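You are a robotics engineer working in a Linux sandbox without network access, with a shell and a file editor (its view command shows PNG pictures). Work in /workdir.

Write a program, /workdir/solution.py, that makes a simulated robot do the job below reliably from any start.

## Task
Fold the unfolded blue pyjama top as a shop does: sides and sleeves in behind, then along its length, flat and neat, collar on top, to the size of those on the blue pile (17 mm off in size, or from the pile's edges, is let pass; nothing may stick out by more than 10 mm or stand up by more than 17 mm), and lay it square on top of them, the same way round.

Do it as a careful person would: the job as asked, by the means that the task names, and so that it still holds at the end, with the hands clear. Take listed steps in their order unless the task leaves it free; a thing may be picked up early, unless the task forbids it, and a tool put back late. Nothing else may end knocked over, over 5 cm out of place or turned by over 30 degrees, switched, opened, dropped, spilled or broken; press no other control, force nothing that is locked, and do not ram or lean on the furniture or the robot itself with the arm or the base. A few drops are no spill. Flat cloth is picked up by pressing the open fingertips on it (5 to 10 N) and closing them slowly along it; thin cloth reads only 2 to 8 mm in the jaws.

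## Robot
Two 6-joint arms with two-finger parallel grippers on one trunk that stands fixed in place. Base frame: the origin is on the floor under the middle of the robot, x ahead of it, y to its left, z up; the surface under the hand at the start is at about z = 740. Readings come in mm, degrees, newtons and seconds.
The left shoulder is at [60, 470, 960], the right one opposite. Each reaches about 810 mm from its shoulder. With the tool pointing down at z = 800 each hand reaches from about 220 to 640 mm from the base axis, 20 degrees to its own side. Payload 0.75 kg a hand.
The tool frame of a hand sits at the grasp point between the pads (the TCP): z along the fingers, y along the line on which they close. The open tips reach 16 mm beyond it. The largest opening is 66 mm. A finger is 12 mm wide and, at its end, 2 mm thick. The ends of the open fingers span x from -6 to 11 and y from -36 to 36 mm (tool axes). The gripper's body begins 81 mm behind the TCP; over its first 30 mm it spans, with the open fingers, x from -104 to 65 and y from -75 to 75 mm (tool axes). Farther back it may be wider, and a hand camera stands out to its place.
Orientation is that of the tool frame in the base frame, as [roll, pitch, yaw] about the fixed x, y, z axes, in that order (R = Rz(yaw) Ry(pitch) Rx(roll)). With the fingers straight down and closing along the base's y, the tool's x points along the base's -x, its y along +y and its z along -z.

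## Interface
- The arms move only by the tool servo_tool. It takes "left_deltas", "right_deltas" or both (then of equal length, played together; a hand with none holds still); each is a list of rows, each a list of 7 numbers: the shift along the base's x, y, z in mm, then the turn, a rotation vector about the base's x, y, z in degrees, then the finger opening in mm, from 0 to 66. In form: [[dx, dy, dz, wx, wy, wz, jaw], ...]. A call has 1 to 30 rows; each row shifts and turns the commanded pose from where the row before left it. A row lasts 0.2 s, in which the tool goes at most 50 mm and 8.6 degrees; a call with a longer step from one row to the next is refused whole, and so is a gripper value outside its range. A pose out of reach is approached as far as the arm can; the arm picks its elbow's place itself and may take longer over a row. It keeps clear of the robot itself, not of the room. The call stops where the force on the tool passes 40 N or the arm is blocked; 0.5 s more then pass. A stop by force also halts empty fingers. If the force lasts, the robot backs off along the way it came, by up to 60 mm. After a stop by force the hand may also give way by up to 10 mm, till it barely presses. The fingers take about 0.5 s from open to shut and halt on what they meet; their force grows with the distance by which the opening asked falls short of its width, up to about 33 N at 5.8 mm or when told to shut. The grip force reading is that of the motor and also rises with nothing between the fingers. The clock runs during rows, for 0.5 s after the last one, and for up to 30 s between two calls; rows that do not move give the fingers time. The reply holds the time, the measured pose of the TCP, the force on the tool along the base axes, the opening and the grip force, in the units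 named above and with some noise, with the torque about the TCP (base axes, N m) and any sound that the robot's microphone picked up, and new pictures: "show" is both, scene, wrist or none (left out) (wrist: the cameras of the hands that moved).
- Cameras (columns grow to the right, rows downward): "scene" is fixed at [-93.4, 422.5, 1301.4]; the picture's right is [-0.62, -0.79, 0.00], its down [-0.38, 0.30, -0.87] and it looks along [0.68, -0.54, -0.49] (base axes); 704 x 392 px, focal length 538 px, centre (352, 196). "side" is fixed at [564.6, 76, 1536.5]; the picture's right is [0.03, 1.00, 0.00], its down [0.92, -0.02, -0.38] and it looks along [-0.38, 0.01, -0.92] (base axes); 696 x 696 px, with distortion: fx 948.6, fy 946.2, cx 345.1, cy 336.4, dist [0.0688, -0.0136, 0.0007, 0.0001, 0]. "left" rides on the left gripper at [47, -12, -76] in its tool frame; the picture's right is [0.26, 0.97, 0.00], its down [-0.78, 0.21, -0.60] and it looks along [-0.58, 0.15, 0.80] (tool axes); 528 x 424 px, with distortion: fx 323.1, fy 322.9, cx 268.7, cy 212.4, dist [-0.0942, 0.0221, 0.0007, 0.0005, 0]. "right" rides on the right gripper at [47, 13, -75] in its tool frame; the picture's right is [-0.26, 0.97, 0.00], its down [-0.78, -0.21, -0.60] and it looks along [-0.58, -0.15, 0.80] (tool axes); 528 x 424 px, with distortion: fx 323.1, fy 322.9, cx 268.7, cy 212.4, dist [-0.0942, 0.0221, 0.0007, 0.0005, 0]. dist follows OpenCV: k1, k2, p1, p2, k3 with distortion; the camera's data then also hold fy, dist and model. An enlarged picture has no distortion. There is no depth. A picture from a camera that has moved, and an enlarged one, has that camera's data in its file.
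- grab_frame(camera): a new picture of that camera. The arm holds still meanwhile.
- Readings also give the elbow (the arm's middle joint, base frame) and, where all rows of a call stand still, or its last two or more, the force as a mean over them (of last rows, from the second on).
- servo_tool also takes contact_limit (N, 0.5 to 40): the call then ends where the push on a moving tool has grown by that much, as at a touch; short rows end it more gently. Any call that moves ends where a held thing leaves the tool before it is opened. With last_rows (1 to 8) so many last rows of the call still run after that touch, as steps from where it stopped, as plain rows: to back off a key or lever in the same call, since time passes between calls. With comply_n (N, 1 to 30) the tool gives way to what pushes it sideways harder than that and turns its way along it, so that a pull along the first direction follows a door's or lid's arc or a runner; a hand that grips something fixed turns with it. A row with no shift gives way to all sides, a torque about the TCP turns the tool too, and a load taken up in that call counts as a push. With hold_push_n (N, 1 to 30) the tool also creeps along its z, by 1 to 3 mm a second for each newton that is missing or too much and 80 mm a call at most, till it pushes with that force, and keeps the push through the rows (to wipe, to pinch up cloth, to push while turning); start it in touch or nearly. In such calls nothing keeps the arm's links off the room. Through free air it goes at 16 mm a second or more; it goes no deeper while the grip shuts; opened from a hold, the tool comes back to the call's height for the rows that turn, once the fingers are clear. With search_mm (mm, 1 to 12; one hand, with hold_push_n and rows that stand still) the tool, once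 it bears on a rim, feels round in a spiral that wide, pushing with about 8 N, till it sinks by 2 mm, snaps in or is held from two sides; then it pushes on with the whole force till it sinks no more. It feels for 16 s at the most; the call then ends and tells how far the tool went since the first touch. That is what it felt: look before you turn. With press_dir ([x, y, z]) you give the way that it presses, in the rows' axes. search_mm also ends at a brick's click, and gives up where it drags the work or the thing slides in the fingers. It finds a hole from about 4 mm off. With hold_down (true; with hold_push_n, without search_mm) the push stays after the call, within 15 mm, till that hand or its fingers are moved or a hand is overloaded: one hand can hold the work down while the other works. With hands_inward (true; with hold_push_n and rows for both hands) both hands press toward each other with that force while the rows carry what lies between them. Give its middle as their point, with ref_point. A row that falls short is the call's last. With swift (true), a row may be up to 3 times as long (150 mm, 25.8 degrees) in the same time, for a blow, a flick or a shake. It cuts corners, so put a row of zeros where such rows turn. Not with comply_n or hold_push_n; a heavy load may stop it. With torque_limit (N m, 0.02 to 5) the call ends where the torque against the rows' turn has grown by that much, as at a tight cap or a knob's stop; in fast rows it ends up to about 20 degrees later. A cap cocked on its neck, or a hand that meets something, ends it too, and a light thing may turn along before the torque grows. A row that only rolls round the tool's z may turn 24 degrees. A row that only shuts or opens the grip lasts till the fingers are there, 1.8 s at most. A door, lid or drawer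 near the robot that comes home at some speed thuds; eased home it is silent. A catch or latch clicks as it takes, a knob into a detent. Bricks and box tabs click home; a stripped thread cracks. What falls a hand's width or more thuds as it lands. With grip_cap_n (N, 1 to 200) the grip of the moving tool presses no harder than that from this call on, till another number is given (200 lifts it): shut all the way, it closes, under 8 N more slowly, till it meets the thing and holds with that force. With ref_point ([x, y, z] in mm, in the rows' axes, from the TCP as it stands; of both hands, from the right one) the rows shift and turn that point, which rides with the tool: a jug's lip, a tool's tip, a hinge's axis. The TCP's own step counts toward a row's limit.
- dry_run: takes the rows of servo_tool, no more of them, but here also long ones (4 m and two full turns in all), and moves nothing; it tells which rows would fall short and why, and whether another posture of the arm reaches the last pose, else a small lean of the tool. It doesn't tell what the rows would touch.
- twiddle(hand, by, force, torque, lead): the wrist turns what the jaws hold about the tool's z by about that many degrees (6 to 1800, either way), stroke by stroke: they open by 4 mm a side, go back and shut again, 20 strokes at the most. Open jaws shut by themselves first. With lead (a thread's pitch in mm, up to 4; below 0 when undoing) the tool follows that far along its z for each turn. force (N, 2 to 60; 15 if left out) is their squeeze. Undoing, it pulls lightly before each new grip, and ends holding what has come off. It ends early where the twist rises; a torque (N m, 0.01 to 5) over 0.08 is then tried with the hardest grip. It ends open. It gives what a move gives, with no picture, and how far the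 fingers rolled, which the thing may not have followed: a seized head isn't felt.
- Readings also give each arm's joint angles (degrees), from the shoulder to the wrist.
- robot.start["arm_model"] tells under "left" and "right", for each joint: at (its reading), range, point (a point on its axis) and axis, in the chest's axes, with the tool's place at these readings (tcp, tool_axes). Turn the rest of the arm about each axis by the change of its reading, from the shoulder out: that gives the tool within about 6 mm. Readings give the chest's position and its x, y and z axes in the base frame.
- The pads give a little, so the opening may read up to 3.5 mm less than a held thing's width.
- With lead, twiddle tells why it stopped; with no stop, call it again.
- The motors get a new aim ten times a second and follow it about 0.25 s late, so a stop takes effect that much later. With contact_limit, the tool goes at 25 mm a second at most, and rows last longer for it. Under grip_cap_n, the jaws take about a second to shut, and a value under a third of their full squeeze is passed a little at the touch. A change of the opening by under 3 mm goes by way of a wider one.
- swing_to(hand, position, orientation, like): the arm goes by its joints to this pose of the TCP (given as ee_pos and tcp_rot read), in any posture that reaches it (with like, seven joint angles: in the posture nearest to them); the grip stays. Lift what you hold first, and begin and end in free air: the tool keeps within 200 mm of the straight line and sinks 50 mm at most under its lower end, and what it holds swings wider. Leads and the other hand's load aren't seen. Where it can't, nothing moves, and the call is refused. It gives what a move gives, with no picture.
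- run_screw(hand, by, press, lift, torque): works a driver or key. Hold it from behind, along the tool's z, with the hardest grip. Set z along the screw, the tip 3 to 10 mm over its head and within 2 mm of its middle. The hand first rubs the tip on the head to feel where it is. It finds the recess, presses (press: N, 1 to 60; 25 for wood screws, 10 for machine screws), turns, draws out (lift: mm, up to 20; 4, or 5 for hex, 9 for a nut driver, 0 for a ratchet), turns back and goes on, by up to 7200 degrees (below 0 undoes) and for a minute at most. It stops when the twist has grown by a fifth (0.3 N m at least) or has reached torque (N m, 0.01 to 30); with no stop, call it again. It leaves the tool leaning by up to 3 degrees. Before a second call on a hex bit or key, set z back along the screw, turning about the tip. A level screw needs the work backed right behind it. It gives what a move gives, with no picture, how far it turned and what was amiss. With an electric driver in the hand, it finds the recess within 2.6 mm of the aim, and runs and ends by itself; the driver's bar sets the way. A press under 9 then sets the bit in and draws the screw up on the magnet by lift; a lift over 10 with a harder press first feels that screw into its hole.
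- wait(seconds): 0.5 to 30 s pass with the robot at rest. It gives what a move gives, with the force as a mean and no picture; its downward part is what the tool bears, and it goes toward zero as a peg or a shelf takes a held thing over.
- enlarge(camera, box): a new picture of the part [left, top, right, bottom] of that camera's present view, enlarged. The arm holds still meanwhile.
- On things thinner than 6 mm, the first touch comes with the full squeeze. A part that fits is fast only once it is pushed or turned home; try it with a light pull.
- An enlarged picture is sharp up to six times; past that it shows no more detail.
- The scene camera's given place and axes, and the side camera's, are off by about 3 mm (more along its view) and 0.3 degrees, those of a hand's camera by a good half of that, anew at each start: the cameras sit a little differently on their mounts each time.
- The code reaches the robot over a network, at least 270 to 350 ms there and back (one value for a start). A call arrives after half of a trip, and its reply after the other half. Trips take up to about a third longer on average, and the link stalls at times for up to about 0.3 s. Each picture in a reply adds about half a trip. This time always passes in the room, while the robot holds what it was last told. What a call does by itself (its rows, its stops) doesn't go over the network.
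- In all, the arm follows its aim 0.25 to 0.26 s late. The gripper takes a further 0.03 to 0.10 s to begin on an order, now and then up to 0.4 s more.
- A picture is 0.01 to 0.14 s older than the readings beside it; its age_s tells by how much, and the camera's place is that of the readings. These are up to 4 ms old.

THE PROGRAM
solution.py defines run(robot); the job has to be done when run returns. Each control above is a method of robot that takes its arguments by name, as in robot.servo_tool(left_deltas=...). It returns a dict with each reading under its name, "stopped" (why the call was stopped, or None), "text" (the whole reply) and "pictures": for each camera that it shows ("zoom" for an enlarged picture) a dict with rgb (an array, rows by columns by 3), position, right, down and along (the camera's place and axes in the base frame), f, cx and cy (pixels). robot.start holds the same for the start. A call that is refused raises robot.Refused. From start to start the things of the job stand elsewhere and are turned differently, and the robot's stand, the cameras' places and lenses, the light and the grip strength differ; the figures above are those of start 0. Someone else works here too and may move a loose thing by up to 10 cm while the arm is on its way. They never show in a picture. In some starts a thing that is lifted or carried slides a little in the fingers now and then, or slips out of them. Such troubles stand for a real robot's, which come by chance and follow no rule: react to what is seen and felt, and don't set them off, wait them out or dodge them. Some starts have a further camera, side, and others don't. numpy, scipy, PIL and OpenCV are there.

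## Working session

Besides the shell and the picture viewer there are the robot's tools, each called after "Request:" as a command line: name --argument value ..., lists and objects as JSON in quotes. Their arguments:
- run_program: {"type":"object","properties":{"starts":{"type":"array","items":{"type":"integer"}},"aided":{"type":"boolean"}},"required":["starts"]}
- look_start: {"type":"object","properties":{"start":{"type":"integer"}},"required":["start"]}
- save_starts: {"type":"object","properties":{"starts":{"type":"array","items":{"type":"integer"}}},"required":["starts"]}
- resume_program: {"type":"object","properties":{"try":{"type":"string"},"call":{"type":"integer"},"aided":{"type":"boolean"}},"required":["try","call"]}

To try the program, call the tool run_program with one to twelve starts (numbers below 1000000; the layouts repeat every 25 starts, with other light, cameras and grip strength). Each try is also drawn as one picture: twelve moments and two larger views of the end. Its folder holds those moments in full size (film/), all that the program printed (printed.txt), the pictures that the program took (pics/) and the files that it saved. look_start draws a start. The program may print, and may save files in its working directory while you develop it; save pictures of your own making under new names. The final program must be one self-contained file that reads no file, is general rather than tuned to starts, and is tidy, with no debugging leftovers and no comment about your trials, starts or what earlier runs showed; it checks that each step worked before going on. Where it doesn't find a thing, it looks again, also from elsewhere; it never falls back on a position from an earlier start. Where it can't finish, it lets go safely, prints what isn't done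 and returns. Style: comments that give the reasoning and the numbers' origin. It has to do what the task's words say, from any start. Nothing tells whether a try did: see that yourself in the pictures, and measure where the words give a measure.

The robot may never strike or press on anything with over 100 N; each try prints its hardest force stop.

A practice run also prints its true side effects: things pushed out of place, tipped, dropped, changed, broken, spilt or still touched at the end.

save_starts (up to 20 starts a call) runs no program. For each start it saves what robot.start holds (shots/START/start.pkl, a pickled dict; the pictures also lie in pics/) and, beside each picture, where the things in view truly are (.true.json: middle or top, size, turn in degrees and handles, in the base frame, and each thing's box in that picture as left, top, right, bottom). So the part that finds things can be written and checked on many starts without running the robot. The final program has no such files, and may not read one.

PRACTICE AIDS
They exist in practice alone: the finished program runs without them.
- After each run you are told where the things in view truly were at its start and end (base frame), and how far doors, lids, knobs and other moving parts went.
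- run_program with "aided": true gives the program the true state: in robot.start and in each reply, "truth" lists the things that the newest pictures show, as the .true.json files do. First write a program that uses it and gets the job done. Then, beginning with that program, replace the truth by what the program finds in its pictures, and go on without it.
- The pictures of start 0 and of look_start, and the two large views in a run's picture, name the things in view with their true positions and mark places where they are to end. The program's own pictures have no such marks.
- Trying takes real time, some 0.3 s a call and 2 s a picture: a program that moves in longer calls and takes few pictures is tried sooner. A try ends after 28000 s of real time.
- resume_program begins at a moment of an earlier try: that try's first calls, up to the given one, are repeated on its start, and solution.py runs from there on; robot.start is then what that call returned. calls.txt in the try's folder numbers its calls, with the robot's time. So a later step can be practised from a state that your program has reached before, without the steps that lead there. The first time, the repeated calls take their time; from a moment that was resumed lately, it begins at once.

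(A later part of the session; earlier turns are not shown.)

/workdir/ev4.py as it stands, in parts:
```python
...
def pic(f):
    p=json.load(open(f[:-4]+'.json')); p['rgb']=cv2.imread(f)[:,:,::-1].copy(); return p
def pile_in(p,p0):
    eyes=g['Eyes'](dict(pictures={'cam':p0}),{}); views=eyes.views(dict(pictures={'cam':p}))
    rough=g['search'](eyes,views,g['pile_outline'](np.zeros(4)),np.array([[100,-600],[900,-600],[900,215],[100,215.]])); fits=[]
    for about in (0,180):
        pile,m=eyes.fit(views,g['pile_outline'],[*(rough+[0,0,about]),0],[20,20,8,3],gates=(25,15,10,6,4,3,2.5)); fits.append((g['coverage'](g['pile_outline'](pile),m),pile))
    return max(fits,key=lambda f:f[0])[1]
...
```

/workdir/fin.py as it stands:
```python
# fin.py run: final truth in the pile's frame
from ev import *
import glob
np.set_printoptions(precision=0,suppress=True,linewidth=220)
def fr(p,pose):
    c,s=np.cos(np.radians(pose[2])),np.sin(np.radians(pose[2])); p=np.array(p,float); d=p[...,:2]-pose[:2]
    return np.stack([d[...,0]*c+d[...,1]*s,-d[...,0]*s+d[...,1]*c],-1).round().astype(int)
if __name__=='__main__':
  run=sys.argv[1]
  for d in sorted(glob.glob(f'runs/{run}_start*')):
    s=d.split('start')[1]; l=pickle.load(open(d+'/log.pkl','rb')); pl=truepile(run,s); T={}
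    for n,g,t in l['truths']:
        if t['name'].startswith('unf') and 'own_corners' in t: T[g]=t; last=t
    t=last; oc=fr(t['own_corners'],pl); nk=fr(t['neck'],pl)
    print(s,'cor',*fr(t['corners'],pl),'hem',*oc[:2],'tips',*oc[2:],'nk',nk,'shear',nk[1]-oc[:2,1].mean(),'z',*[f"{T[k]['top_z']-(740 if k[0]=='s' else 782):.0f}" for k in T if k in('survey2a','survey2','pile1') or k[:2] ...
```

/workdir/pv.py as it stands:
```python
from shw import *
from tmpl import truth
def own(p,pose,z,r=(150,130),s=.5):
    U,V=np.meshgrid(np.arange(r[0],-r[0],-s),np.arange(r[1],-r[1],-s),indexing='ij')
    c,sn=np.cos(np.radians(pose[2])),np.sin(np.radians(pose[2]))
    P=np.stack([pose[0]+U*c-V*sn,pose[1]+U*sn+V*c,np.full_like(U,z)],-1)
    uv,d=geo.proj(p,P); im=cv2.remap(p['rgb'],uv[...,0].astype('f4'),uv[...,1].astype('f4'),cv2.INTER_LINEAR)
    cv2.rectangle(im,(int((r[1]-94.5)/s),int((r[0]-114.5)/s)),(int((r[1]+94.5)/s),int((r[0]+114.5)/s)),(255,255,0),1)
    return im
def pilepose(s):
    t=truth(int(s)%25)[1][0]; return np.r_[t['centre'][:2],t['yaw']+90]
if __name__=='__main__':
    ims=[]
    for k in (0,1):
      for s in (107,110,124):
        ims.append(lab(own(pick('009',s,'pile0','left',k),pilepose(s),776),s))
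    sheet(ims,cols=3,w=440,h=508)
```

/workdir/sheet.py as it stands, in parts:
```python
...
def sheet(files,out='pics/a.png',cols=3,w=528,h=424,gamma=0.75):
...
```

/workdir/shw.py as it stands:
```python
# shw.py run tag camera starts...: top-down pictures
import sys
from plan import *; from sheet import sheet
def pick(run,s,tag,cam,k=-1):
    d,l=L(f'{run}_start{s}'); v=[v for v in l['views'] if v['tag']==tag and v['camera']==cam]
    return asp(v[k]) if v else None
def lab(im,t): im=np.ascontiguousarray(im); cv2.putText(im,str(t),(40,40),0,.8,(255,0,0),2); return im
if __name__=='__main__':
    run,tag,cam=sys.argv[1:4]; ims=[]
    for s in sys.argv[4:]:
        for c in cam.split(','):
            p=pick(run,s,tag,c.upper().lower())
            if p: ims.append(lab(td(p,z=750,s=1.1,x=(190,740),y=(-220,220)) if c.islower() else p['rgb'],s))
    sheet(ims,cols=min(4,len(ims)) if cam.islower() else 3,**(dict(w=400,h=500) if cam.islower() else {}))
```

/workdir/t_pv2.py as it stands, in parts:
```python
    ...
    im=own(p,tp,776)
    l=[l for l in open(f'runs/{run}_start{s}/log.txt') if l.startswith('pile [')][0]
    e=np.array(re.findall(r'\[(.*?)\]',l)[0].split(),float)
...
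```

Request:
run_program --starts '[925,926,927,928,929,930,931,932,933,934,935,936]'

```text
start 925: the program ran to its end; ended at 172 s after 74 calls; force stops 0; side effects: none; picture: runs/039_start925/film.png
truly, at the start (base frame, mm): unfolded blue pyjama top middle [436.0, 49.0, 742.0], its own corners (two of the hem, then the upper outer ends) [[648.0, 240.0, 742.0], [684.0, -91.0, 742.0], [349.0, -214.0, 743.0], [295.0, 288.0, 743.0]], the middle of its top edge [234.0, 27.0, 742.0], 100% lying open; folded blue pyjama top middle [361.0, 475.0, 771.0], turned -84.0 degrees; folded blue pyjama top middle [361.0, 482.0, 750.0], turned -87.0 degrees; parcel leaflet middle [641.0, 520.0, 873.0], turned 90.0 degrees
truly, at the end (base frame, mm): unfolded blue pyjama top middle [343.0, 476.0, 793.0], its own corners (two of the hem, then the upper outer ends) [[426.0, 554.0, 787.0], [426.0, 406.0, 787.0], [378.0, 527.0, 792.0], [363.0, 440.0, 786.0]], the middle of its top edge [453.0, 469.0, 783.0], 27% lying open; folded blue pyjama top middle [361.0, 475.0, 771.0], turned -84.0 degrees; folded blue pyjama top middle [361.0, 482.0, 750.0], turned -87.0 degrees; parcel leaflet middle [641.0, 520.0, 873.0], turned 90.0 degrees
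truly, parts that move: small brown box left top flap turns from 90 (shut) to 0 (open) degrees: 0 at the start, 0 to 0 on the way, 0 at the end; small brown box front top flap turns from 90 (shut) to 0 (open) degrees: 0 at the start, 0 to 0 on the way, 0 at the end; small brown box back top flap turns from 90 (shut) to 0 (open) degrees: 0 at the start, 0 to 0 on the way, 0 at the end; small brown box right top flap turns from 90 (shut) to 0 (open) degrees: -0 at the start, -0 to -0 on the way, -0 at the end; small brown box left wall turns from 90 (shut) to 0 (open) degrees: 2 at the start, 2 to 2 on the way, 2 at the end; small brown box back wall turns from 90 (shut) to 0 (open) degrees: 178 at the start, 178 to 178 on the way, 178 at the end; small brown box front bottom flap turns from 90 (shut) to 0 (open) degrees: 0 at the start, 0 to 0 on the way, 0 at the end; small brown box left bottom flap turns from 90 (shut) to 0 (open) degrees: 0 at the start, 0 to 0 on the way, 0 at the end
The folded top lies on the pile: it measures 225 by 190 mm, its edges within 8 mm of the pile's.

start 926: the program ran to its end; ended at 169 s after 74 calls; force stops 0; side effects: none; picture: runs/039_start926/film.png
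truly, at the start (base frame, mm): unfolded blue pyjama top middle [436.0, -69.0, 742.0], its own corners (two of the hem, then the upper outer ends) [[628.0, 142.0, 742.0], [697.0, -184.0, 742.0], [376.0, -339.0, 743.0], [273.0, 154.0, 742.0]], the middle of its top edge [238.0, -110.0, 742.0], 100% lying open; folded blue pyjama top middle [328.0, 397.0, 771.0], turned -67.0 degrees; folded blue pyjama top middle [325.0, 400.0, 750.0], turned -70.0 degrees; parcel leaflet middle [591.0, 420.0, 873.0], turned 90.0 degrees
truly, at the end (base frame, mm): unfolded blue pyjama top middle [314.0, 395.0, 794.0], its own corners (two of the hem, then the upper outer ends) [[366.0, 491.0, 786.0], [419.0, 351.0, 787.0], [338.0, 460.0, 800.0], [347.0, 358.0, 793.0]], the middle of its top edge [416.0, 420.0, 783.0], 27% lying open; folded blue pyjama top middle [328.0, 397.0, 771.0], turned -67.0 degrees; folded blue pyjama top middle [325.0, 400.0, 750.0], turned -70.0 degrees; parcel leaflet middle [591.0, 420.0, 873.0], turned 90.0 degrees
truly, parts that move: small brown box back top flap turns from 90 (shut) to 0 (open) degrees: 0 at the start, 0 to 0 on the way, 0 at the end; small brown box right top flap turns from 90 (shut) to 0 (open) degrees: -0 at the start, -0 to -0 on the way, -0 at the end; small brown box left top flap turns from 90 (shut) to 0 (open) degrees: 0 at the start, 0 to 0 on the way, 0 at the end; small brown box front top flap turns from 90 (shut) to 0 (open) degrees: 0 at the start, 0 to 0 on the way, 0 at the end; small brown box left wall turns from 90 (shut) to 0 (open) degrees: 2 at the start, 2 to 2 on the way, 2 at the end; small brown box back wall turns from 90 (shut) to 0 (open) degrees: 178 at the start, 178 to 178 on the way, 178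 at the end; small brown box left bottom flap turns from 90 (shut) to 0 (open) degrees: 0 at the start, 0 to 0 on the way, 0 at the end; small brown box back bottom flap turns from 90 (shut) to 0 (open) degrees: 0 at the start, 0 to 0 on the way, 0 at the end
The folded top lies on the pile: it measures 220 by 182 mm, its edges within 5 mm of the pile's.

start 927: the program ran to its end; ended at 168 s after 74 calls; force stops 0; side effects: none; picture: runs/039_start927/film.png
truly, at the start (base frame, mm): unfolded blue pyjama top middle [437.0, -27.0, 742.0], its own corners (two of the hem, then the upper outer ends) [[647.0, 166.0, 742.0], [687.0, -164.0, 742.0], [354.0, -291.0, 743.0], [292.0, 210.0, 743.0]], the middle of its top edge [236.0, -52.0, 742.0], 100% lying open; folded blue pyjama top middle [332.0, 406.0, 771.0], turned -115.0 degrees; folded blue pyjama top middle [330.0, 415.0, 750.0], turned -118.0 degrees
truly, at the end (base frame, mm): unfolded blue pyjama top middle [328.0, 408.0, 794.0], its own corners (two of the hem, then the upper outer ends) [[425.0, 437.0, 785.0], [378.0, 305.0, 787.0], [386.0, 446.0, 803.0], [337.0, 349.0, 790.0]], the middle of its top edge [426.0, 371.0, 783.0], 28% lying open; folded blue pyjama top middle [332.0, 406.0, 771.0], turned -115.0 degrees; folded blue pyjama top middle [330.0, 415.0, 750.0], turned -118.0 degrees; parcel leaflet middle [591.0, 470.0, 873.0], turned 90.0 degrees
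truly, parts that move: small brown box back top flap turns from 90 (shut) to 0 (open) degrees: 0 at the start, 0 to 0 on the way, 0 at the end; small brown box right top flap turns from 90 (shut) to 0 (open) degrees: -0 at the start, -0 to -0 on the way, -0 at the end; small brown box front top flap turns from 90 (shut) to 0 (open) degrees: 0 at the start, 0 to 0 on the way, 0 at the end; small brown box left top flap turns from 90 (shut) to 0 (open) degrees: 0 at the start, 0 to 0 on the way, 0 at the end; small brown box back wall turns from 90 (shut) to 0 (open) degrees: 178 at the start, 178 to 178 on the way, 178 at the end; small brown box left wall turns from 90 (shut) to 0 (open) degrees: 2 at the start, 2 to 2 on the way, 2 at the end; small brown box back bottom flap turns from 90 (shut) to 0 (open) degrees: 0 at the start, 0 to 0 on the way, 0 at the end; small brown box left bottom flap turns from 90 (shut) to 0 (open) degrees: 0 at the start, 0 to 0 on the way, 0 at the end
The folded top lies on the pile: it measures 222 by 191 mm, its edges within 10 mm of the pile's.

start 928: the program ran to its end; ended at 168 s after 74 calls; force stops 0; side effects: none; picture: runs/039_start928/film.png
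truly, at the start (base frame, mm): unfolded blue pyjama top middle [467.0, -88.0, 742.0], its own corners (two of the hem, then the upper outer ends) [[709.0, 63.0, 742.0], [687.0, -269.0, 742.0], [336.0, -332.0, 743.0], [369.0, 171.0, 743.0]], the middle of its top edge [264.0, -75.0, 742.0], 100% lying open; folded blue pyjama top middle [356.0, 378.0, 771.0], turned -82.0 degrees; folded blue pyjama top middle [356.0, 386.0, 750.0], turned -84.0 degrees
truly, at the end (base frame, mm): unfolded blue pyjama top middle [340.0, 377.0, 794.0], its own corners (two of the hem, then the upper outer ends) [[411.0, 452.0, 784.0], [430.0, 309.0, 787.0], [374.0, 427.0, 796.0], [348.0, 336.0, 787.0]], the middle of its top edge [449.0, 380.0, 783.0], 27% lying open; folded blue pyjama top middle [356.0, 378.0, 771.0], turned -82.0 degrees; folded blue pyjama top middle [356.0, 386.0, 750.0], turned -84.0 degrees; parcel leaflet middle [641.0, 420.0, 873.0], turned 90.0 degrees
truly, parts that move: small brown box back top flap turns from 90 (shut) to 0 (open) degrees: 0 at the start, 0 to 0 on the way, 0 at the end; small brown box front top flap turns from 90 (shut) to 0 (open) degrees: 0 at the start, 0 to 0 on the way, 0 at the end; small brown box right top flap turns from 90 (shut) to 0 (open) degrees: -0 at the start, -0 to -0 on the way, -0 at the end; small brown box left top flap turns from 90 (shut) to 0 (open) degrees: 0 at the start, 0 to 0 on the way, 0 at the end; small brown box back wall turns from 90 (shut) to 0 (open) degrees: 178 at the start, 178 to 178 on the way, 178 at the end; small brown box left wall turns from 90 (shut) to 0 (open) degrees: 2 at the start, 2 to 2 on the way, 2 at the end; small brown box back bottom flap turns from 90 (shut) to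 0 (open) degrees: 0 at the start, 0 to 0 on the way, 0 at the end
The folded top lies on the pile: it measures 224 by 187 mm, its edges within 7 mm of the pile's.

start 929: the program ran to its end; ended at 170 s after 74 calls; force stops 0; side effects: none; picture: runs/039_start929/film.png
truly, at the start (base frame, mm): unfolded blue pyjama top middle [414.0, -56.0, 742.0], its own corners (two of the hem, then the upper outer ends) [[601.0, 160.0, 742.0], [678.0, -164.0, 742.0], [362.0, -327.0, 743.0], [244.0, 163.0, 742.0]], the middle of its top edge [217.0, -103.0, 742.0], 100% lying open; folded blue pyjama top middle [335.0, 398.0, 771.0], turned -77.0 degrees; folded blue pyjama top middle [334.0, 407.0, 750.0], turned -80.0 degrees
truly, at the end (base frame, mm): unfolded blue pyjama top middle [320.0, 401.0, 794.0], its own corners (two of the hem, then the upper outer ends) [[389.0, 484.0, 787.0], [414.0, 344.0, 787.0], [361.0, 456.0, 798.0], [354.0, 349.0, 796.0]], the middle of its top edge [428.0, 425.0, 783.0], 27% lying open; folded blue pyjama top middle [333.0, 401.0, 771.0], turned -78.0 degrees; folded blue pyjama top middle [332.0, 410.0, 750.0], turned -80.0 degrees; parcel leaflet middle [591.0, 470.0, 873.0], turned 90.0 degrees
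truly, parts that move: small brown box front top flap turns from 90 (shut) to 0 (open) degrees: 0 at the start, 0 to 0 on the way, 0 at the end; small brown box left top flap turns from 90 (shut) to 0 (open) degrees: 0 at the start, 0 to 0 on the way, 0 at the end; small brown box back top flap turns from 90 (shut) to 0 (open) degrees: 0 at the start, 0 to 0 on the way, 0 at the end; small brown box right top flap turns from 90 (shut) to 0 (open) degrees: -0 at the start, -0 to -0 on the way, -0 at the end; small brown box back wall turns from 90 (shut) to 0 (open) degrees: 178 at the start, 178 to 178 on the way, 178 at the end; small brown box left wall turns from 90 (shut) to 0 (open) degrees: 2 at the start, 2 to 2 on the way, 2 at the end; small brown box back bottom flap turns from 90 (shut) to 0 (open) degrees: 0 at the start, 0 to 0 on the way, 0 at the end; small brown box left bottom flap turns from 90 (shut) to 0 (open) degrees: 0 at the start, 0 to 0 on the way, 0 at the end
The folded top lies on the pile: it measures 226 by 184 mm, its edges within 5 mm of the pile's.

start 930: the program ran to its end; ended at 182 s after 80 calls; force stops 0; side effects: none; picture: runs/039_start930/film.png
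truly, at the start (base frame, mm): unfolded blue pyjama top middle [416.0, -10.0, 742.0], its own corners (two of the hem, then the upper outer ends) [[628.0, 181.0, 742.0], [664.0, -150.0, 742.0], [331.0, -272.0, 742.0], [275.0, 229.0, 743.0]], the middle of its top edge [214.0, -32.0, 742.0], 100% lying open; folded blue pyjama top middle [323.0, 401.0, 771.0], turned -70.0 degrees; folded blue pyjama top middle [321.0, 405.0, 750.0], turned -73.0 degrees; parcel leaflet middle [591.0, 470.0, 873.0], turned 90.0 degrees
truly, at the end (base frame, mm): unfolded blue pyjama top middle [314.0, 397.0, 793.0], its own corners (two of the hem, then the upper outer ends) [[367.0, 479.0, 785.0], [415.0, 346.0, 788.0], [336.0, 463.0, 795.0], [358.0, 369.0, 787.0]], the middle of its top edge [418.0, 437.0, 784.0], 29% lying open; folded blue pyjama top middle [323.0, 401.0, 771.0], turned -70.0 degrees; folded blue pyjama top middle [321.0, 405.0, 750.0], turned -73.0 degrees; parcel leaflet middle [591.0, 470.0, 873.0], turned 90.0 degrees
truly, parts that move: small brown box back top flap turns from 90 (shut) to 0 (open) degrees: 0 at the start, 0 to 0 on the way, 0 at the end; small brown box right top flap turns from 90 (shut) to 0 (open) degrees: -0 at the start, -0 to -0 on the way, -0 at the end; small brown box left top flap turns from 90 (shut) to 0 (open) degrees: 0 at the start, 0 to 0 on the way, 0 at the end; small brown box front top flap turns from 90 (shut) to 0 (open) degrees: 0 at the start, 0 to 0 on the way, 0 at the end; small brown box left wall turns from 90 (shut) to 0 (open) degrees: 2 at the start, 2 to 2 on the way, 2 at the end; small brown box back wall turns from 90 (shut) to 0 (open) degrees: 178 at the start, 178 to 178 on the way, 178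 at the end; small brown box back bottom flap turns from 90 (shut) to 0 (open) degrees: 0 at the start, 0 to 0 on the way, 0 at the end; small brown box left bottom flap turns from 90 (shut) to 0 (open) degrees: 0 at the start, 0 to 0 on the way, 0 at the end
The folded top lies on the pile: it measures 227 by 197 mm, its edges within 11 mm of the pile's.

start 931: the program ran to its end; ended at 166 s after 74 calls; force stops 0; side effects: none; picture: runs/039_start931/film.png
truly, at the start (base frame, mm): unfolded blue pyjama top middle [432.0, -68.0, 742.0], its own corners (two of the hem, then the upper outer ends) [[646.0, 121.0, 742.0], [679.0, -210.0, 742.0], [343.0, -330.0, 743.0], [292.0, 172.0, 743.0]], the middle of its top edge [230.0, -88.0, 742.0], 100% lying open; folded blue pyjama top middle [356.0, 394.0, 771.0], turned -96.0 degrees; folded blue pyjama top middle [354.0, 392.0, 750.0], turned -99.0 degrees
truly, at the end (base frame, mm): unfolded blue pyjama top middle [343.0, 400.0, 793.0], its own corners (two of the hem, then the upper outer ends) [[431.0, 458.0, 787.0], [418.0, 320.0, 787.0], [386.0, 451.0, 799.0], [364.0, 345.0, 795.0]], the middle of its top edge [452.0, 393.0, 783.0], 27% lying open; folded blue pyjama top middle [356.0, 394.0, 771.0], turned -96.0 degrees; folded blue pyjama top middle [354.0, 392.0, 750.0], turned -99.0 degrees; parcel leaflet middle [641.0, 420.0, 873.0], turned 90.0 degrees
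truly, parts that move: small brown box left top flap turns from 90 (shut) to 0 (open) degrees: 0 at the start, 0 to 0 on the way, 0 at the end; small brown box front top flap turns from 90 (shut) to 0 (open) degrees: 0 at the start, 0 to 0 on the way, 0 at the end; small brown box back top flap turns from 90 (shut) to 0 (open) degrees: 0 at the start, 0 to 0 on the way, 0 at the end; small brown box right top flap turns from 90 (shut) to 0 (open) degrees: -0 at the start, -0 to -0 on the way, -0 at the end; small brown box back wall turns from 90 (shut) to 0 (open) degrees: 178 at the start, 178 to 178 on the way, 178 at the end; small brown box left wall turns from 90 (shut) to 0 (open) degrees: 2 at the start, 2 to 2 on the way, 2 at the end; small brown box back bottom flap turns from 90 (shut) to 0 (open) degrees: 0 at the start, 0 to 0 on the way, 0 at the end
The folded top lies on the pile: it measures 224 by 187 mm, its edges within 4 mm of the pile's.

start 932: the program ran to its end; ended at 166 s after 74 calls; force stops 0; side effects: none; picture: runs/039_start932/film.png
truly, at the start (base frame, mm): unfolded blue pyjama top middle [420.0, -24.0, 742.0], its own corners (two of the hem, then the upper outer ends) [[613.0, 186.0, 742.0], [680.0, -141.0, 742.0], [359.0, -295.0, 743.0], [256.0, 199.0, 743.0]], the middle of its top edge [221.0, -65.0, 742.0], 100% lying open; folded blue pyjama top middle [326.0, 400.0, 771.0], turned -75.0 degrees; folded blue pyjama top middle [325.0, 409.0, 750.0], turned -78.0 degrees; parcel leaflet middle [591.0, 470.0, 873.0], turned 90.0 degrees
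truly, at the end (base frame, mm): unfolded blue pyjama top middle [316.0, 391.0, 794.0], its own corners (two of the hem, then the upper outer ends) [[370.0, 458.0, 783.0], [415.0, 328.0, 788.0], [351.0, 451.0, 804.0], [336.0, 358.0, 787.0]], the middle of its top edge [418.0, 419.0, 783.0], 28% lying open; folded blue pyjama top middle [326.0, 400.0, 771.0], turned -75.0 degrees; folded blue pyjama top middle [325.0, 409.0, 750.0], turned -78.0 degrees; parcel leaflet middle [591.0, 470.0, 873.0], turned 90.0 degrees
truly, parts that move: small brown box back top flap turns from 90 (shut) to 0 (open) degrees: 0 at the start, 0 to 0 on the way, 0 at the end; small brown box right top flap turns from 90 (shut) to 0 (open) degrees: -0 at the start, -0 to -0 on the way, -0 at the end; small brown box front top flap turns from 90 (shut) to 0 (open) degrees: 0 at the start, 0 to 0 on the way, 0 at the end; small brown box left top flap turns from 90 (shut) to 0 (open) degrees: 0 at the start, 0 to 0 on the way, 0 at the end; small brown box back wall turns from 90 (shut) to 0 (open) degrees: 178 at the start, 178 to 178 on the way, 178 at the end; small brown box left wall turns from 90 (shut) to 0 (open) degrees: 2 at the start, 2 to 2 on the way, 2 at the end; small brown box back bottom flap turns from 90 (shut) to 0 (open) degrees: 0 at the start, 0 to 0 on the way, 0 at the end
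The folded top lies on the pile: it measures 219 by 191 mm, its edges within 7 mm of the pile's.

start 933: the program ran to its end; ended at 171 s after 74 calls; force stops 0; side effects: none; picture: runs/039_start933/film.png
truly, at the start (base frame, mm): unfolded blue pyjama top middle [429.0, -53.0, 742.0], its own corners (two of the hem, then the upper outer ends) [[643.0, 136.0, 742.0], [676.0, -195.0, 742.0], [341.0, -315.0, 743.0], [289.0, 187.0, 743.0]], the middle of its top edge [227.0, -73.0, 742.0], 100% lying open; folded blue pyjama top middle [386.0, 369.0, 771.0], turned -97.0 degrees; folded blue pyjama top middle [385.0, 366.0, 750.0], turned -100.0 degrees
truly, at the end (base frame, mm): unfolded blue pyjama top middle [370.0, 374.0, 794.0], its own corners (two of the hem, then the upper outer ends) [[462.0, 428.0, 787.0], [447.0, 293.0, 787.0], [420.0, 420.0, 799.0], [390.0, 314.0, 798.0]], the middle of its top edge [475.0, 346.0, 783.0], 26% lying open; folded blue pyjama top middle [386.0, 369.0, 771.0], turned -97.0 degrees; folded blue pyjama top middle [385.0, 366.0, 750.0], turned -100.0 degrees; parcel leaflet middle [641.0, 420.0, 873.0], turned 90.0 degrees
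truly, parts that move: small brown box left top flap turns from 90 (shut) to 0 (open) degrees: 0 at the start, 0 to 0 on the way, 0 at the end; small brown box front top flap turns from 90 (shut) to 0 (open) degrees: 0 at the start, 0 to 0 on the way, 0 at the end; small brown box back top flap turns from 90 (shut) to 0 (open) degrees: 0 at the start, 0 to 0 on the way, 0 at the end; small brown box right top flap turns from 90 (shut) to 0 (open) degrees: -0 at the start, -0 to -0 on the way, -0 at the end; small brown box back wall turns from 90 (shut) to 0 (open) degrees: 178 at the start, 178 to 178 on the way, 178 at the end; small brown box left wall turns from 90 (shut) to 0 (open) degrees: 2 at the start, 2 to 2 on the way, 2 at the end; small brown box back bottom flap turns from 90 (shut) to 0 (open) degrees: 0 at the start, 0 to 0 on the way, 0 at the end; small brown box left bottom flap turns from 90 (shut) to 0 (open) degrees: 0 at the start, 0 to 0 on the way, 0 at the end
The folded top lies on the pile: it measures 223 by 180 mm, its edges within 6 mm of the pile's.

start 934: the program ran to its end; ended at 169 s after 74 calls; force stops 0; side effects: none; picture: runs/039_start934/film.png
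truly, at the start (base frame, mm): unfolded blue pyjama top middle [420.0, -13.0, 742.0], its own corners (two of the hem, then the upper outer ends) [[630.0, 180.0, 742.0], [669.0, -151.0, 742.0], [336.0, -277.0, 743.0], [276.0, 224.0, 743.0]], the middle of its top edge [219.0, -37.0, 742.0], 100% lying open; folded blue pyjama top middle [333.0, 405.0, 771.0], turned -71.0 degrees; folded blue pyjama top middle [331.0, 411.0, 750.0], turned -74.0 degrees
truly, at the end (base frame, mm): unfolded blue pyjama top middle [321.0, 408.0, 793.0], its own corners (two of the hem, then the upper outer ends) [[366.0, 507.0, 787.0], [424.0, 368.0, 787.0], [334.0, 472.0, 798.0], [370.0, 373.0, 790.0]], the middle of its top edge [424.0, 455.0, 783.0], 28% lying open; folded blue pyjama top middle [333.0, 405.0, 771.0], turned -71.0 degrees; folded blue pyjama top middle [331.0, 411.0, 750.0], turned -74.0 degrees; parcel leaflet middle [591.0, 470.0, 873.0], turned 90.0 degrees
truly, parts that move: small brown box back top flap turns from 90 (shut) to 0 (open) degrees: 0 at the start, 0 to 0 on the way, 0 at the end; small brown box right top flap turns from 90 (shut) to 0 (open) degrees: -0 at the start, -0 to -0 on the way, -0 at the end; small brown box front top flap turns from 90 (shut) to 0 (open) degrees: 0 at the start, 0 to 0 on the way, 0 at the end; small brown box back wall turns from 90 (shut) to 0 (open) degrees: 178 at the start, 178 to 178 on the way, 178 at the end; small brown box left top flap turns from 90 (shut) to 0 (open) degrees: 0 at the start, 0 to 0 on the way, 0 at the end; small brown box left wall turns from 90 (shut) to 0 (open) degrees: 2 at the start, 2 to 2 on the way, 2 at the end; small brown box back bottom flap turns from 90 (shut)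 to 0 (open) degrees: 0 at the start, 0 to 0 on the way, 0 at the end
The folded top lies on the pile: it measures 226 by 191 mm, its edges within 12 mm of the pile's.

start 935: the program ran to its end; ended at 167 s after 74 calls; force stops 0; side effects: none; picture: runs/039_start935/film.png
truly, at the start (base frame, mm): unfolded blue pyjama top middle [407.0, -57.0, 742.0], its own corners (two of the hem, then the upper outer ends) [[639.0, 109.0, 742.0], [638.0, -224.0, 742.0], [291.0, -309.0, 743.0], [293.0, 195.0, 743.0]], the middle of its top edge [204.0, -57.0, 742.0], 100% lying open; folded blue pyjama top middle [343.0, 382.0, 771.0], turned -89.0 degrees; folded blue pyjama top middle [342.0, 385.0, 750.0], turned -92.0 degrees; parcel leaflet middle [591.0, 470.0, 873.0], turned 90.0 degrees
truly, at the end (base frame, mm): unfolded blue pyjama top middle [329.0, 384.0, 793.0], its own corners (two of the hem, then the upper outer ends) [[413.0, 461.0, 786.0], [418.0, 308.0, 787.0], [374.0, 430.0, 796.0], [338.0, 328.0, 794.0]], the middle of its top edge [441.0, 386.0, 783.0], 28% lying open; folded blue pyjama top middle [343.0, 382.0, 771.0], turned -89.0 degrees; folded blue pyjama top middle [342.0, 385.0, 750.0], turned -92.0 degrees; parcel leaflet middle [591.0, 470.0, 873.0], turned 90.0 degrees
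truly, parts that move: small brown box back top flap turns from 90 (shut) to 0 (open) degrees: 0 at the start, 0 to 0 on the way, 0 at the end; small brown box right top flap turns from 90 (shut) to 0 (open) degrees: -0 at the start, -0 to -0 on the way, -0 at the end; small brown box front top flap turns from 90 (shut) to 0 (open) degrees: 0 at the start, 0 to 0 on the way, 0 at the end; small brown box left top flap turns from 90 (shut) to 0 (open) degrees: 0 at the start, 0 to 0 on the way, 0 at the end; small brown box back wall turns from 90 (shut) to 0 (open) degrees: 178 at the start, 178 to 178 on the way, 178 at the end; small brown box left wall turns from 90 (shut) to 0 (open) degrees: 2 at the start, 2 to 2 on the way, 2 at the end; small brown box back bottom flap turns from 90 (shut) to 0 (open) degrees: 0 at the start, 0 to 0 on the way, 0 at the end; small brown box left bottom flap turns from 90 (shut) to 0 (open) degrees: 0 at the start, 0 to 0 on the way, 0 at the end
The folded top lies on the pile: it measures 225 by 186 mm, its edges within 3 mm of the pile's.

start 936: the program ran to its end; ended at 167 s after 74 calls; force stops 0; side effects: none; picture: runs/039_start936/film.png
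truly, at the start (base frame, mm): unfolded blue pyjama top middle [457.0, -65.0, 742.0], its own corners (two of the hem, then the upper outer ends) [[678.0, 116.0, 742.0], [698.0, -216.0, 742.0], [358.0, -324.0, 743.0], [327.0, 180.0, 743.0]], the middle of its top edge [254.0, -77.0, 742.0], 100% lying open; folded blue pyjama top middle [358.0, 376.0, 771.0], turned -96.0 degrees
truly, at the end (base frame, mm): unfolded blue pyjama top middle [341.0, 384.0, 793.0], its own corners (two of the hem, then the upper outer ends) [[421.0, 422.0, 783.0], [409.0, 292.0, 787.0], [387.0, 426.0, 802.0], [357.0, 337.0, 787.0]], the middle of its top edge [440.0, 361.0, 783.0], 27% lying open; folded blue pyjama top middle [358.0, 376.0, 771.0], turned -96.0 degrees; parcel leaflet middle [641.0, 420.0, 873.0], turned 90.0 degrees
truly, parts that move: small brown box left top flap turns from 90 (shut) to 0 (open) degrees: 0 at the start, 0 to 0 on the way, 0 at the end; small brown box back top flap turns from 90 (shut) to 0 (open) degrees: 0 at the start, 0 to 0 on the way, 0 at the end; small brown box front top flap turns from 90 (shut) to 0 (open) degrees: 0 at the start, 0 to 0 on the way, 0 at the end; small brown box right top flap turns from 90 (shut) to 0 (open) degrees: -0 at the start, -0 to -0 on the way, -0 at the end; small brown box back wall turns from 90 (shut) to 0 (open) degrees: 178 at the start, 178 to 178 on the way, 178 at the end; small brown box left wall turns from 90 (shut) to 0 (open) degrees: 2 at the start, 2 to 2 on the way, 2 at the end; small brown box back bottom flap turns from 90 (shut) to 0 (open) degrees: 0 at the start, 0 to 0 on the way, 0 at the end; small brown box left bottom flap turns from 90 (shut) to 0 (open) degrees: 0 at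 the start, 0 to 0 on the way, 0 at the end
The folded top lies on the pile: it measures 224 by 187 mm, its edges within 13 mm of the pile's.
```

```bash
cd /workdir && cat ev4.py | head -40; python3 ev4.py 039
```

```text
# ev4.py run [starts]: for runs without a log. Last picture top-down in the frame of the pile as seen before (raw camera pose)
import sys,glob,json,cv2,numpy as np
from pv import own,lab,sheet
g={}; exec(open('final_027.py').read(),g)
def pic(f):
    p=json.load(open(f[:-4]+'.json')); p['rgb']=cv2.imread(f)[:,:,::-1].copy(); return p
def pile_in(p,p0):
    eyes=g['Eyes'](dict(pictures={'cam':p0}),{}); views=eyes.views(dict(pictures={'cam':p}))
    rough=g['search'](eyes,views,g['pile_outline'](np.zeros(4)),np.array([[100,-600],[900,-600],[900,215],[100,215.]])); fits=[]
    for about in (0,180):
        pile,m=eyes.fit(views,g['pile_outline'],[*(rough+[0,0,about]),0],[20,20,8,3],gates=(25,15,10,6,4,3,2.5)); fits.append((g['coverage'](g['pile_outline'](pile),m),pile))
    return max(fits,key=lambda f:f[0])[1]
if __name__=='__main__':
  run=sys.argv[1]; ims=[]
  for d in sorted(glob.glob(f'runs/{run}_start*')):
    s=d.split('start')[1]
    if sys.argv[2:] and s not in sys.argv[2:]: continue
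    fs=sorted(glob.glob(d+'/pics/*_left.png')); P=[pic(f) for f in fs]; last=P[-1]
    before=[p for p in P[1:-1] if np.linalg.norm(np.subtract(p['position'],last['position']))<25]
    # the latest look from there before the top was brought
    k=[i for i,p in enumerate(P) if any(p is q for q in before)]; first=P[k[1]] if len(k)>1 and k[0]<6 else P[k[0]]
    pile=pile_in(first,P[0]); ims.append(lab(own(last,pile[:3],797,r=(150,130)),s))
  sheet(ims,cols=min(4,len(ims)),w=380,h=438)
```

View /workdir/pics/a.png

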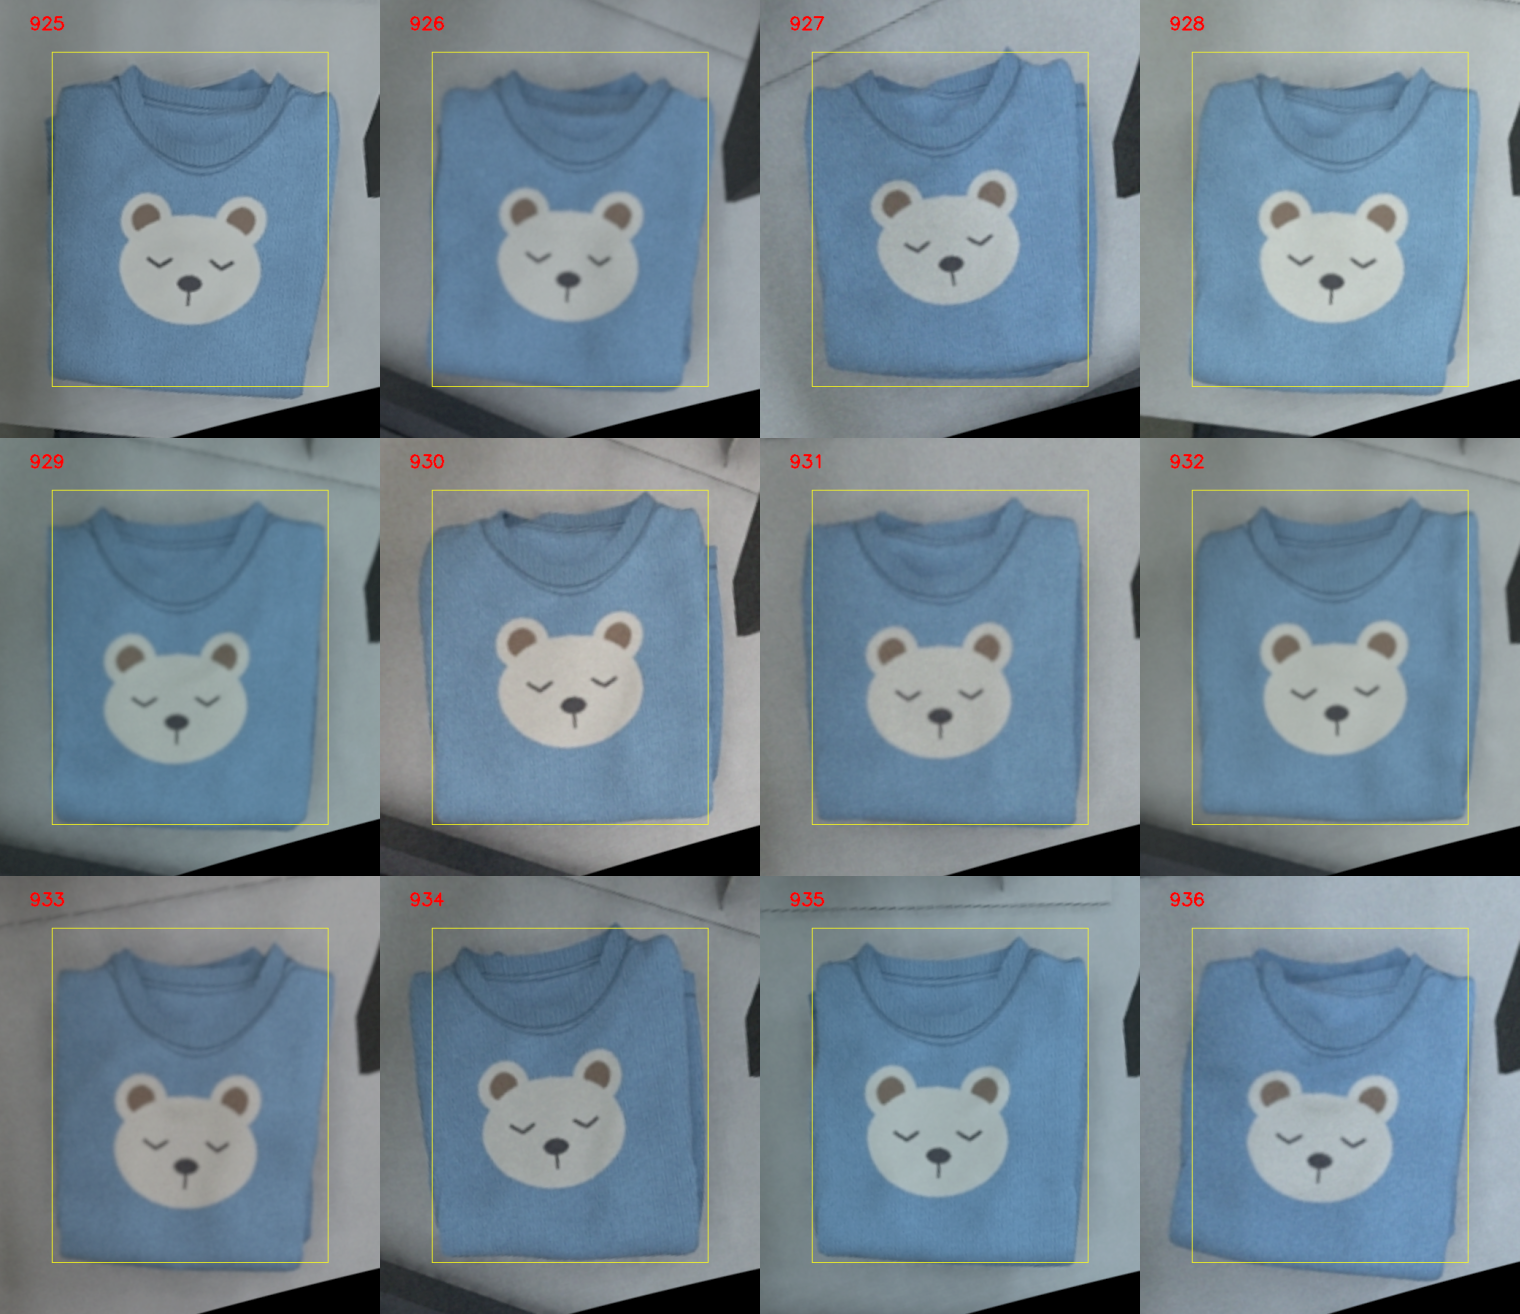

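```bash
cd /workdir && cat t_sh3.py; echo ------; cat t_rot2.py; echo -----; cat pv.py; ls runs | cut -d_ -f1 | uniq -c | tail -22 | tr '\n' ' '
```

```text
from fin import *
import re
np.set_printoptions(precision=2,suppress=True,linewidth=220)
skip={'753','756','758','776','779','801','804','808','805','806','757'}
U={'026':6,'028':-10,'029':-4,'030':-10,'031':-10,'033':-9,'037':-9}; SH={'026':-8,'028':-6,'029':-9,'030':-10,'031':-10,'033':-13,'037':-11.5}
rows=[]
for run in sys.argv[1:]:
  for d in sorted(glob.glob(f'runs/{run}_start*')):
    s=d.split('start')[1]
    if s in skip: continue
    l=pickle.load(open(d+'/log.pkl','rb')); T={}
    for n,g,t in l['truths']:
        if t['name'].startswith('unf') and 'own_corners' in t: T[g]=t
    if 'pile3' not in T: continue
    pk=num(run,s,'packet'); pl=truepile(run,s); placed=num(run,s,'placed'); txt=open(d+'/log.txt').read().split('\n')
    gaps=[float(re.findall(r'gap=([\d.]+)',[x for x in txt if w in x][-1])[0]) for w in (' close |',' bring |')]
    r=[]
    for g,pose in (('survey2',pk),('pile3',pl+[0,0,placed[2]])):
        t=T[g]; h=fr(np.array(t['own_corners'])[:2],pose); nk=fr(t['neck'],pose); r+=[(h[0,1]+h[1,1])/2-nk[1],h[0,1]-h[1,1]]
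    rows.append([r[2],r[0],r[2]-r[0],r[3],r[1],gaps[0]-7.5,gaps[1]-7,U[run]+9,SH[run]+11,pk[4]-189,pl[2],placed[2],int(s)])
R=np.array(rows); N='sh sh0 dsh hemw hemw0 gapc gapb U SH W yaw rot s'.split(); print(len(R),N); print(R.mean(0)); print(R.std(0)); print(np.corrcoef(R.T)[:3])
def reg(y,*c):
    A=np.c_[np.ones(len(R)),R[:,[N.index(k) for k in c]]]; Y=R[:,N.index(y)]; b=np.linalg.lstsq(A,Y,rcond=None)[0]; r=Y-A@b
    print(y,c,b,'se',np.sqrt(np.diag(np.linalg.inv(A.T@A)))*r.std(),'sd',Y.std().round(2),'->',r.std().round(2))
reg('sh0','SH'); reg('sh','sh0'); reg('sh','sh0','gapb'); reg('sh','sh0','gapb','U','W','yaw'); reg('sh','SH','gapb','U'); reg('sh','SH')
------
from fin import *
import re
np.set_printoptions(precision=2,suppress=True,linewidth=200)
skip={'753','756','758','776','779','801','804','808','805','806','757'}
U={'026':6,'028':-10,'029':-4,'030':-10,'031':-10,'033':-9}
rows=[]
for run in sys.argv[1:]:
  for d in sorted(glob.glob(f'runs/{run}_start*')):
    s=d.split('start')[1]
    pk=num(run,s,'packet'); pd=num(run,s,'placed')
    if pd is None or s in skip: continue
    pl=num(run,s,'pile'); txt=open(d+'/log.txt').read().split('\n')
    gaps=[float(re.findall(r'gap=([\d.]+)',[x for x in txt if w in x][-1])[0]) for w in (' close |',' hang |',' bring |')]
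    rows.append([pd[2],pd[1],pd[0],pl[2],pk[2],pk[3]-225,pk[4]-189,*(np.array(gaps)-7),pl[0]-345,pl[1]-400,U.get(run,-9)+10,int(run)])
R=np.array(rows); N='rot v u pileyaw pkyaw L W gapc gaph gapb px py U'.split(); print(len(R),N); print(R.mean(0)); print(R.std(0)); print(np.corrcoef(R.T)[:3])
def reg(y,*c):
    A=np.c_[np.ones(len(R)),R[:,[N.index(k) for k in c]]]; Y=R[:,N.index(y)]; b=np.linalg.lstsq(A,Y,rcond=None)[0]; r=Y-A@b
    print(y,c,b,'se',np.sqrt(np.diag(np.linalg.inv(A.T@A)))*r.std(),'sd',Y.std().round(2),'->',r.std().round(2))
reg('rot','gaph'); reg('rot','gaph','pileyaw'); reg('rot','gaph','pileyaw','W','pkyaw','L','U'); reg('v','W'); reg('v','W','pileyaw','gaph'); reg('u','gaph','L','pileyaw')
o=np.argsort(R[:,0]); print(R[o[:5]]); print(R[o[-4:]])
-----
from shw import *
from tmpl import truth
def own(p,pose,z,r=(150,130),s=.5):
    U,V=np.meshgrid(np.arange(r[0],-r[0],-s),np.arange(r[1],-r[1],-s),indexing='ij')
    c,sn=np.cos(np.radians(pose[2])),np.sin(np.radians(pose[2]))
    P=np.stack([pose[0]+U*c-V*sn,pose[1]+U*sn+V*c,np.full_like(U,z)],-1)
    uv,d=geo.proj(p,P); im=cv2.remap(p['rgb'],uv[...,0].astype('f4'),uv[...,1].astype('f4'),cv2.INTER_LINEAR)
    cv2.rectangle(im,(int((r[1]-94.5)/s),int((r[0]-114.5)/s)),(int((r[1]+94.5)/s),int((r[0]+114.5)/s)),(255,255,0),1)
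    return im
def pilepose(s):
    t=truth(int(s)%25)[1][0]; return np.r_[t['centre'][:2],t['yaw']+90]
if __name__=='__main__':
    ims=[]
    for k in (0,1):
      for s in (107,110,124):
        ims.append(lab(own(pick('009',s,'pile0','left',k),pilepose(s),776),s))
    sheet(ims,cols=3,w=440,h=508)
     10 018      12 019      12 020      12 021      12 022      12 023      12 024      12 025      12 026      12 027      12 028      12 029      12 030       8 031       6 032      12 033      12 034       1 035       1 036      12 037      12 038      12 039 
```

```bash
cd /workdir && cat > ev6.py <<'EOF'
from ev4 import *
run=sys.argv[1]; ims=[]
for s in sys.argv[2:]:
    d=f'runs/{run}_start{s}'
    fs=sorted(glob.glob(d+'/pics/*_left.png')); P=[pic(f) for f in fs]; last=P[-1]
    before=[p for p in P[1:-1] if np.linalg.norm(np.subtract(p['position'],last['position']))<25]
    k=[i for i,p in enumerate(P) if any(p is q for q in before)]; first=P[k[1]] if len(k)>1 and k[0]<6 else P[k[0]]
    pile=pile_in(first,P[0]); ims+=[lab(own(first,pile[:3],778,r=(150,130)),s+' before'),lab(own(last,pile[:3],792,r=(150,130)),s)]
sheet(ims,cols=4,w=480,h=554)
EOF
python3 ev6.py 039 930 934 936 925
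```

```text
(no output)
```

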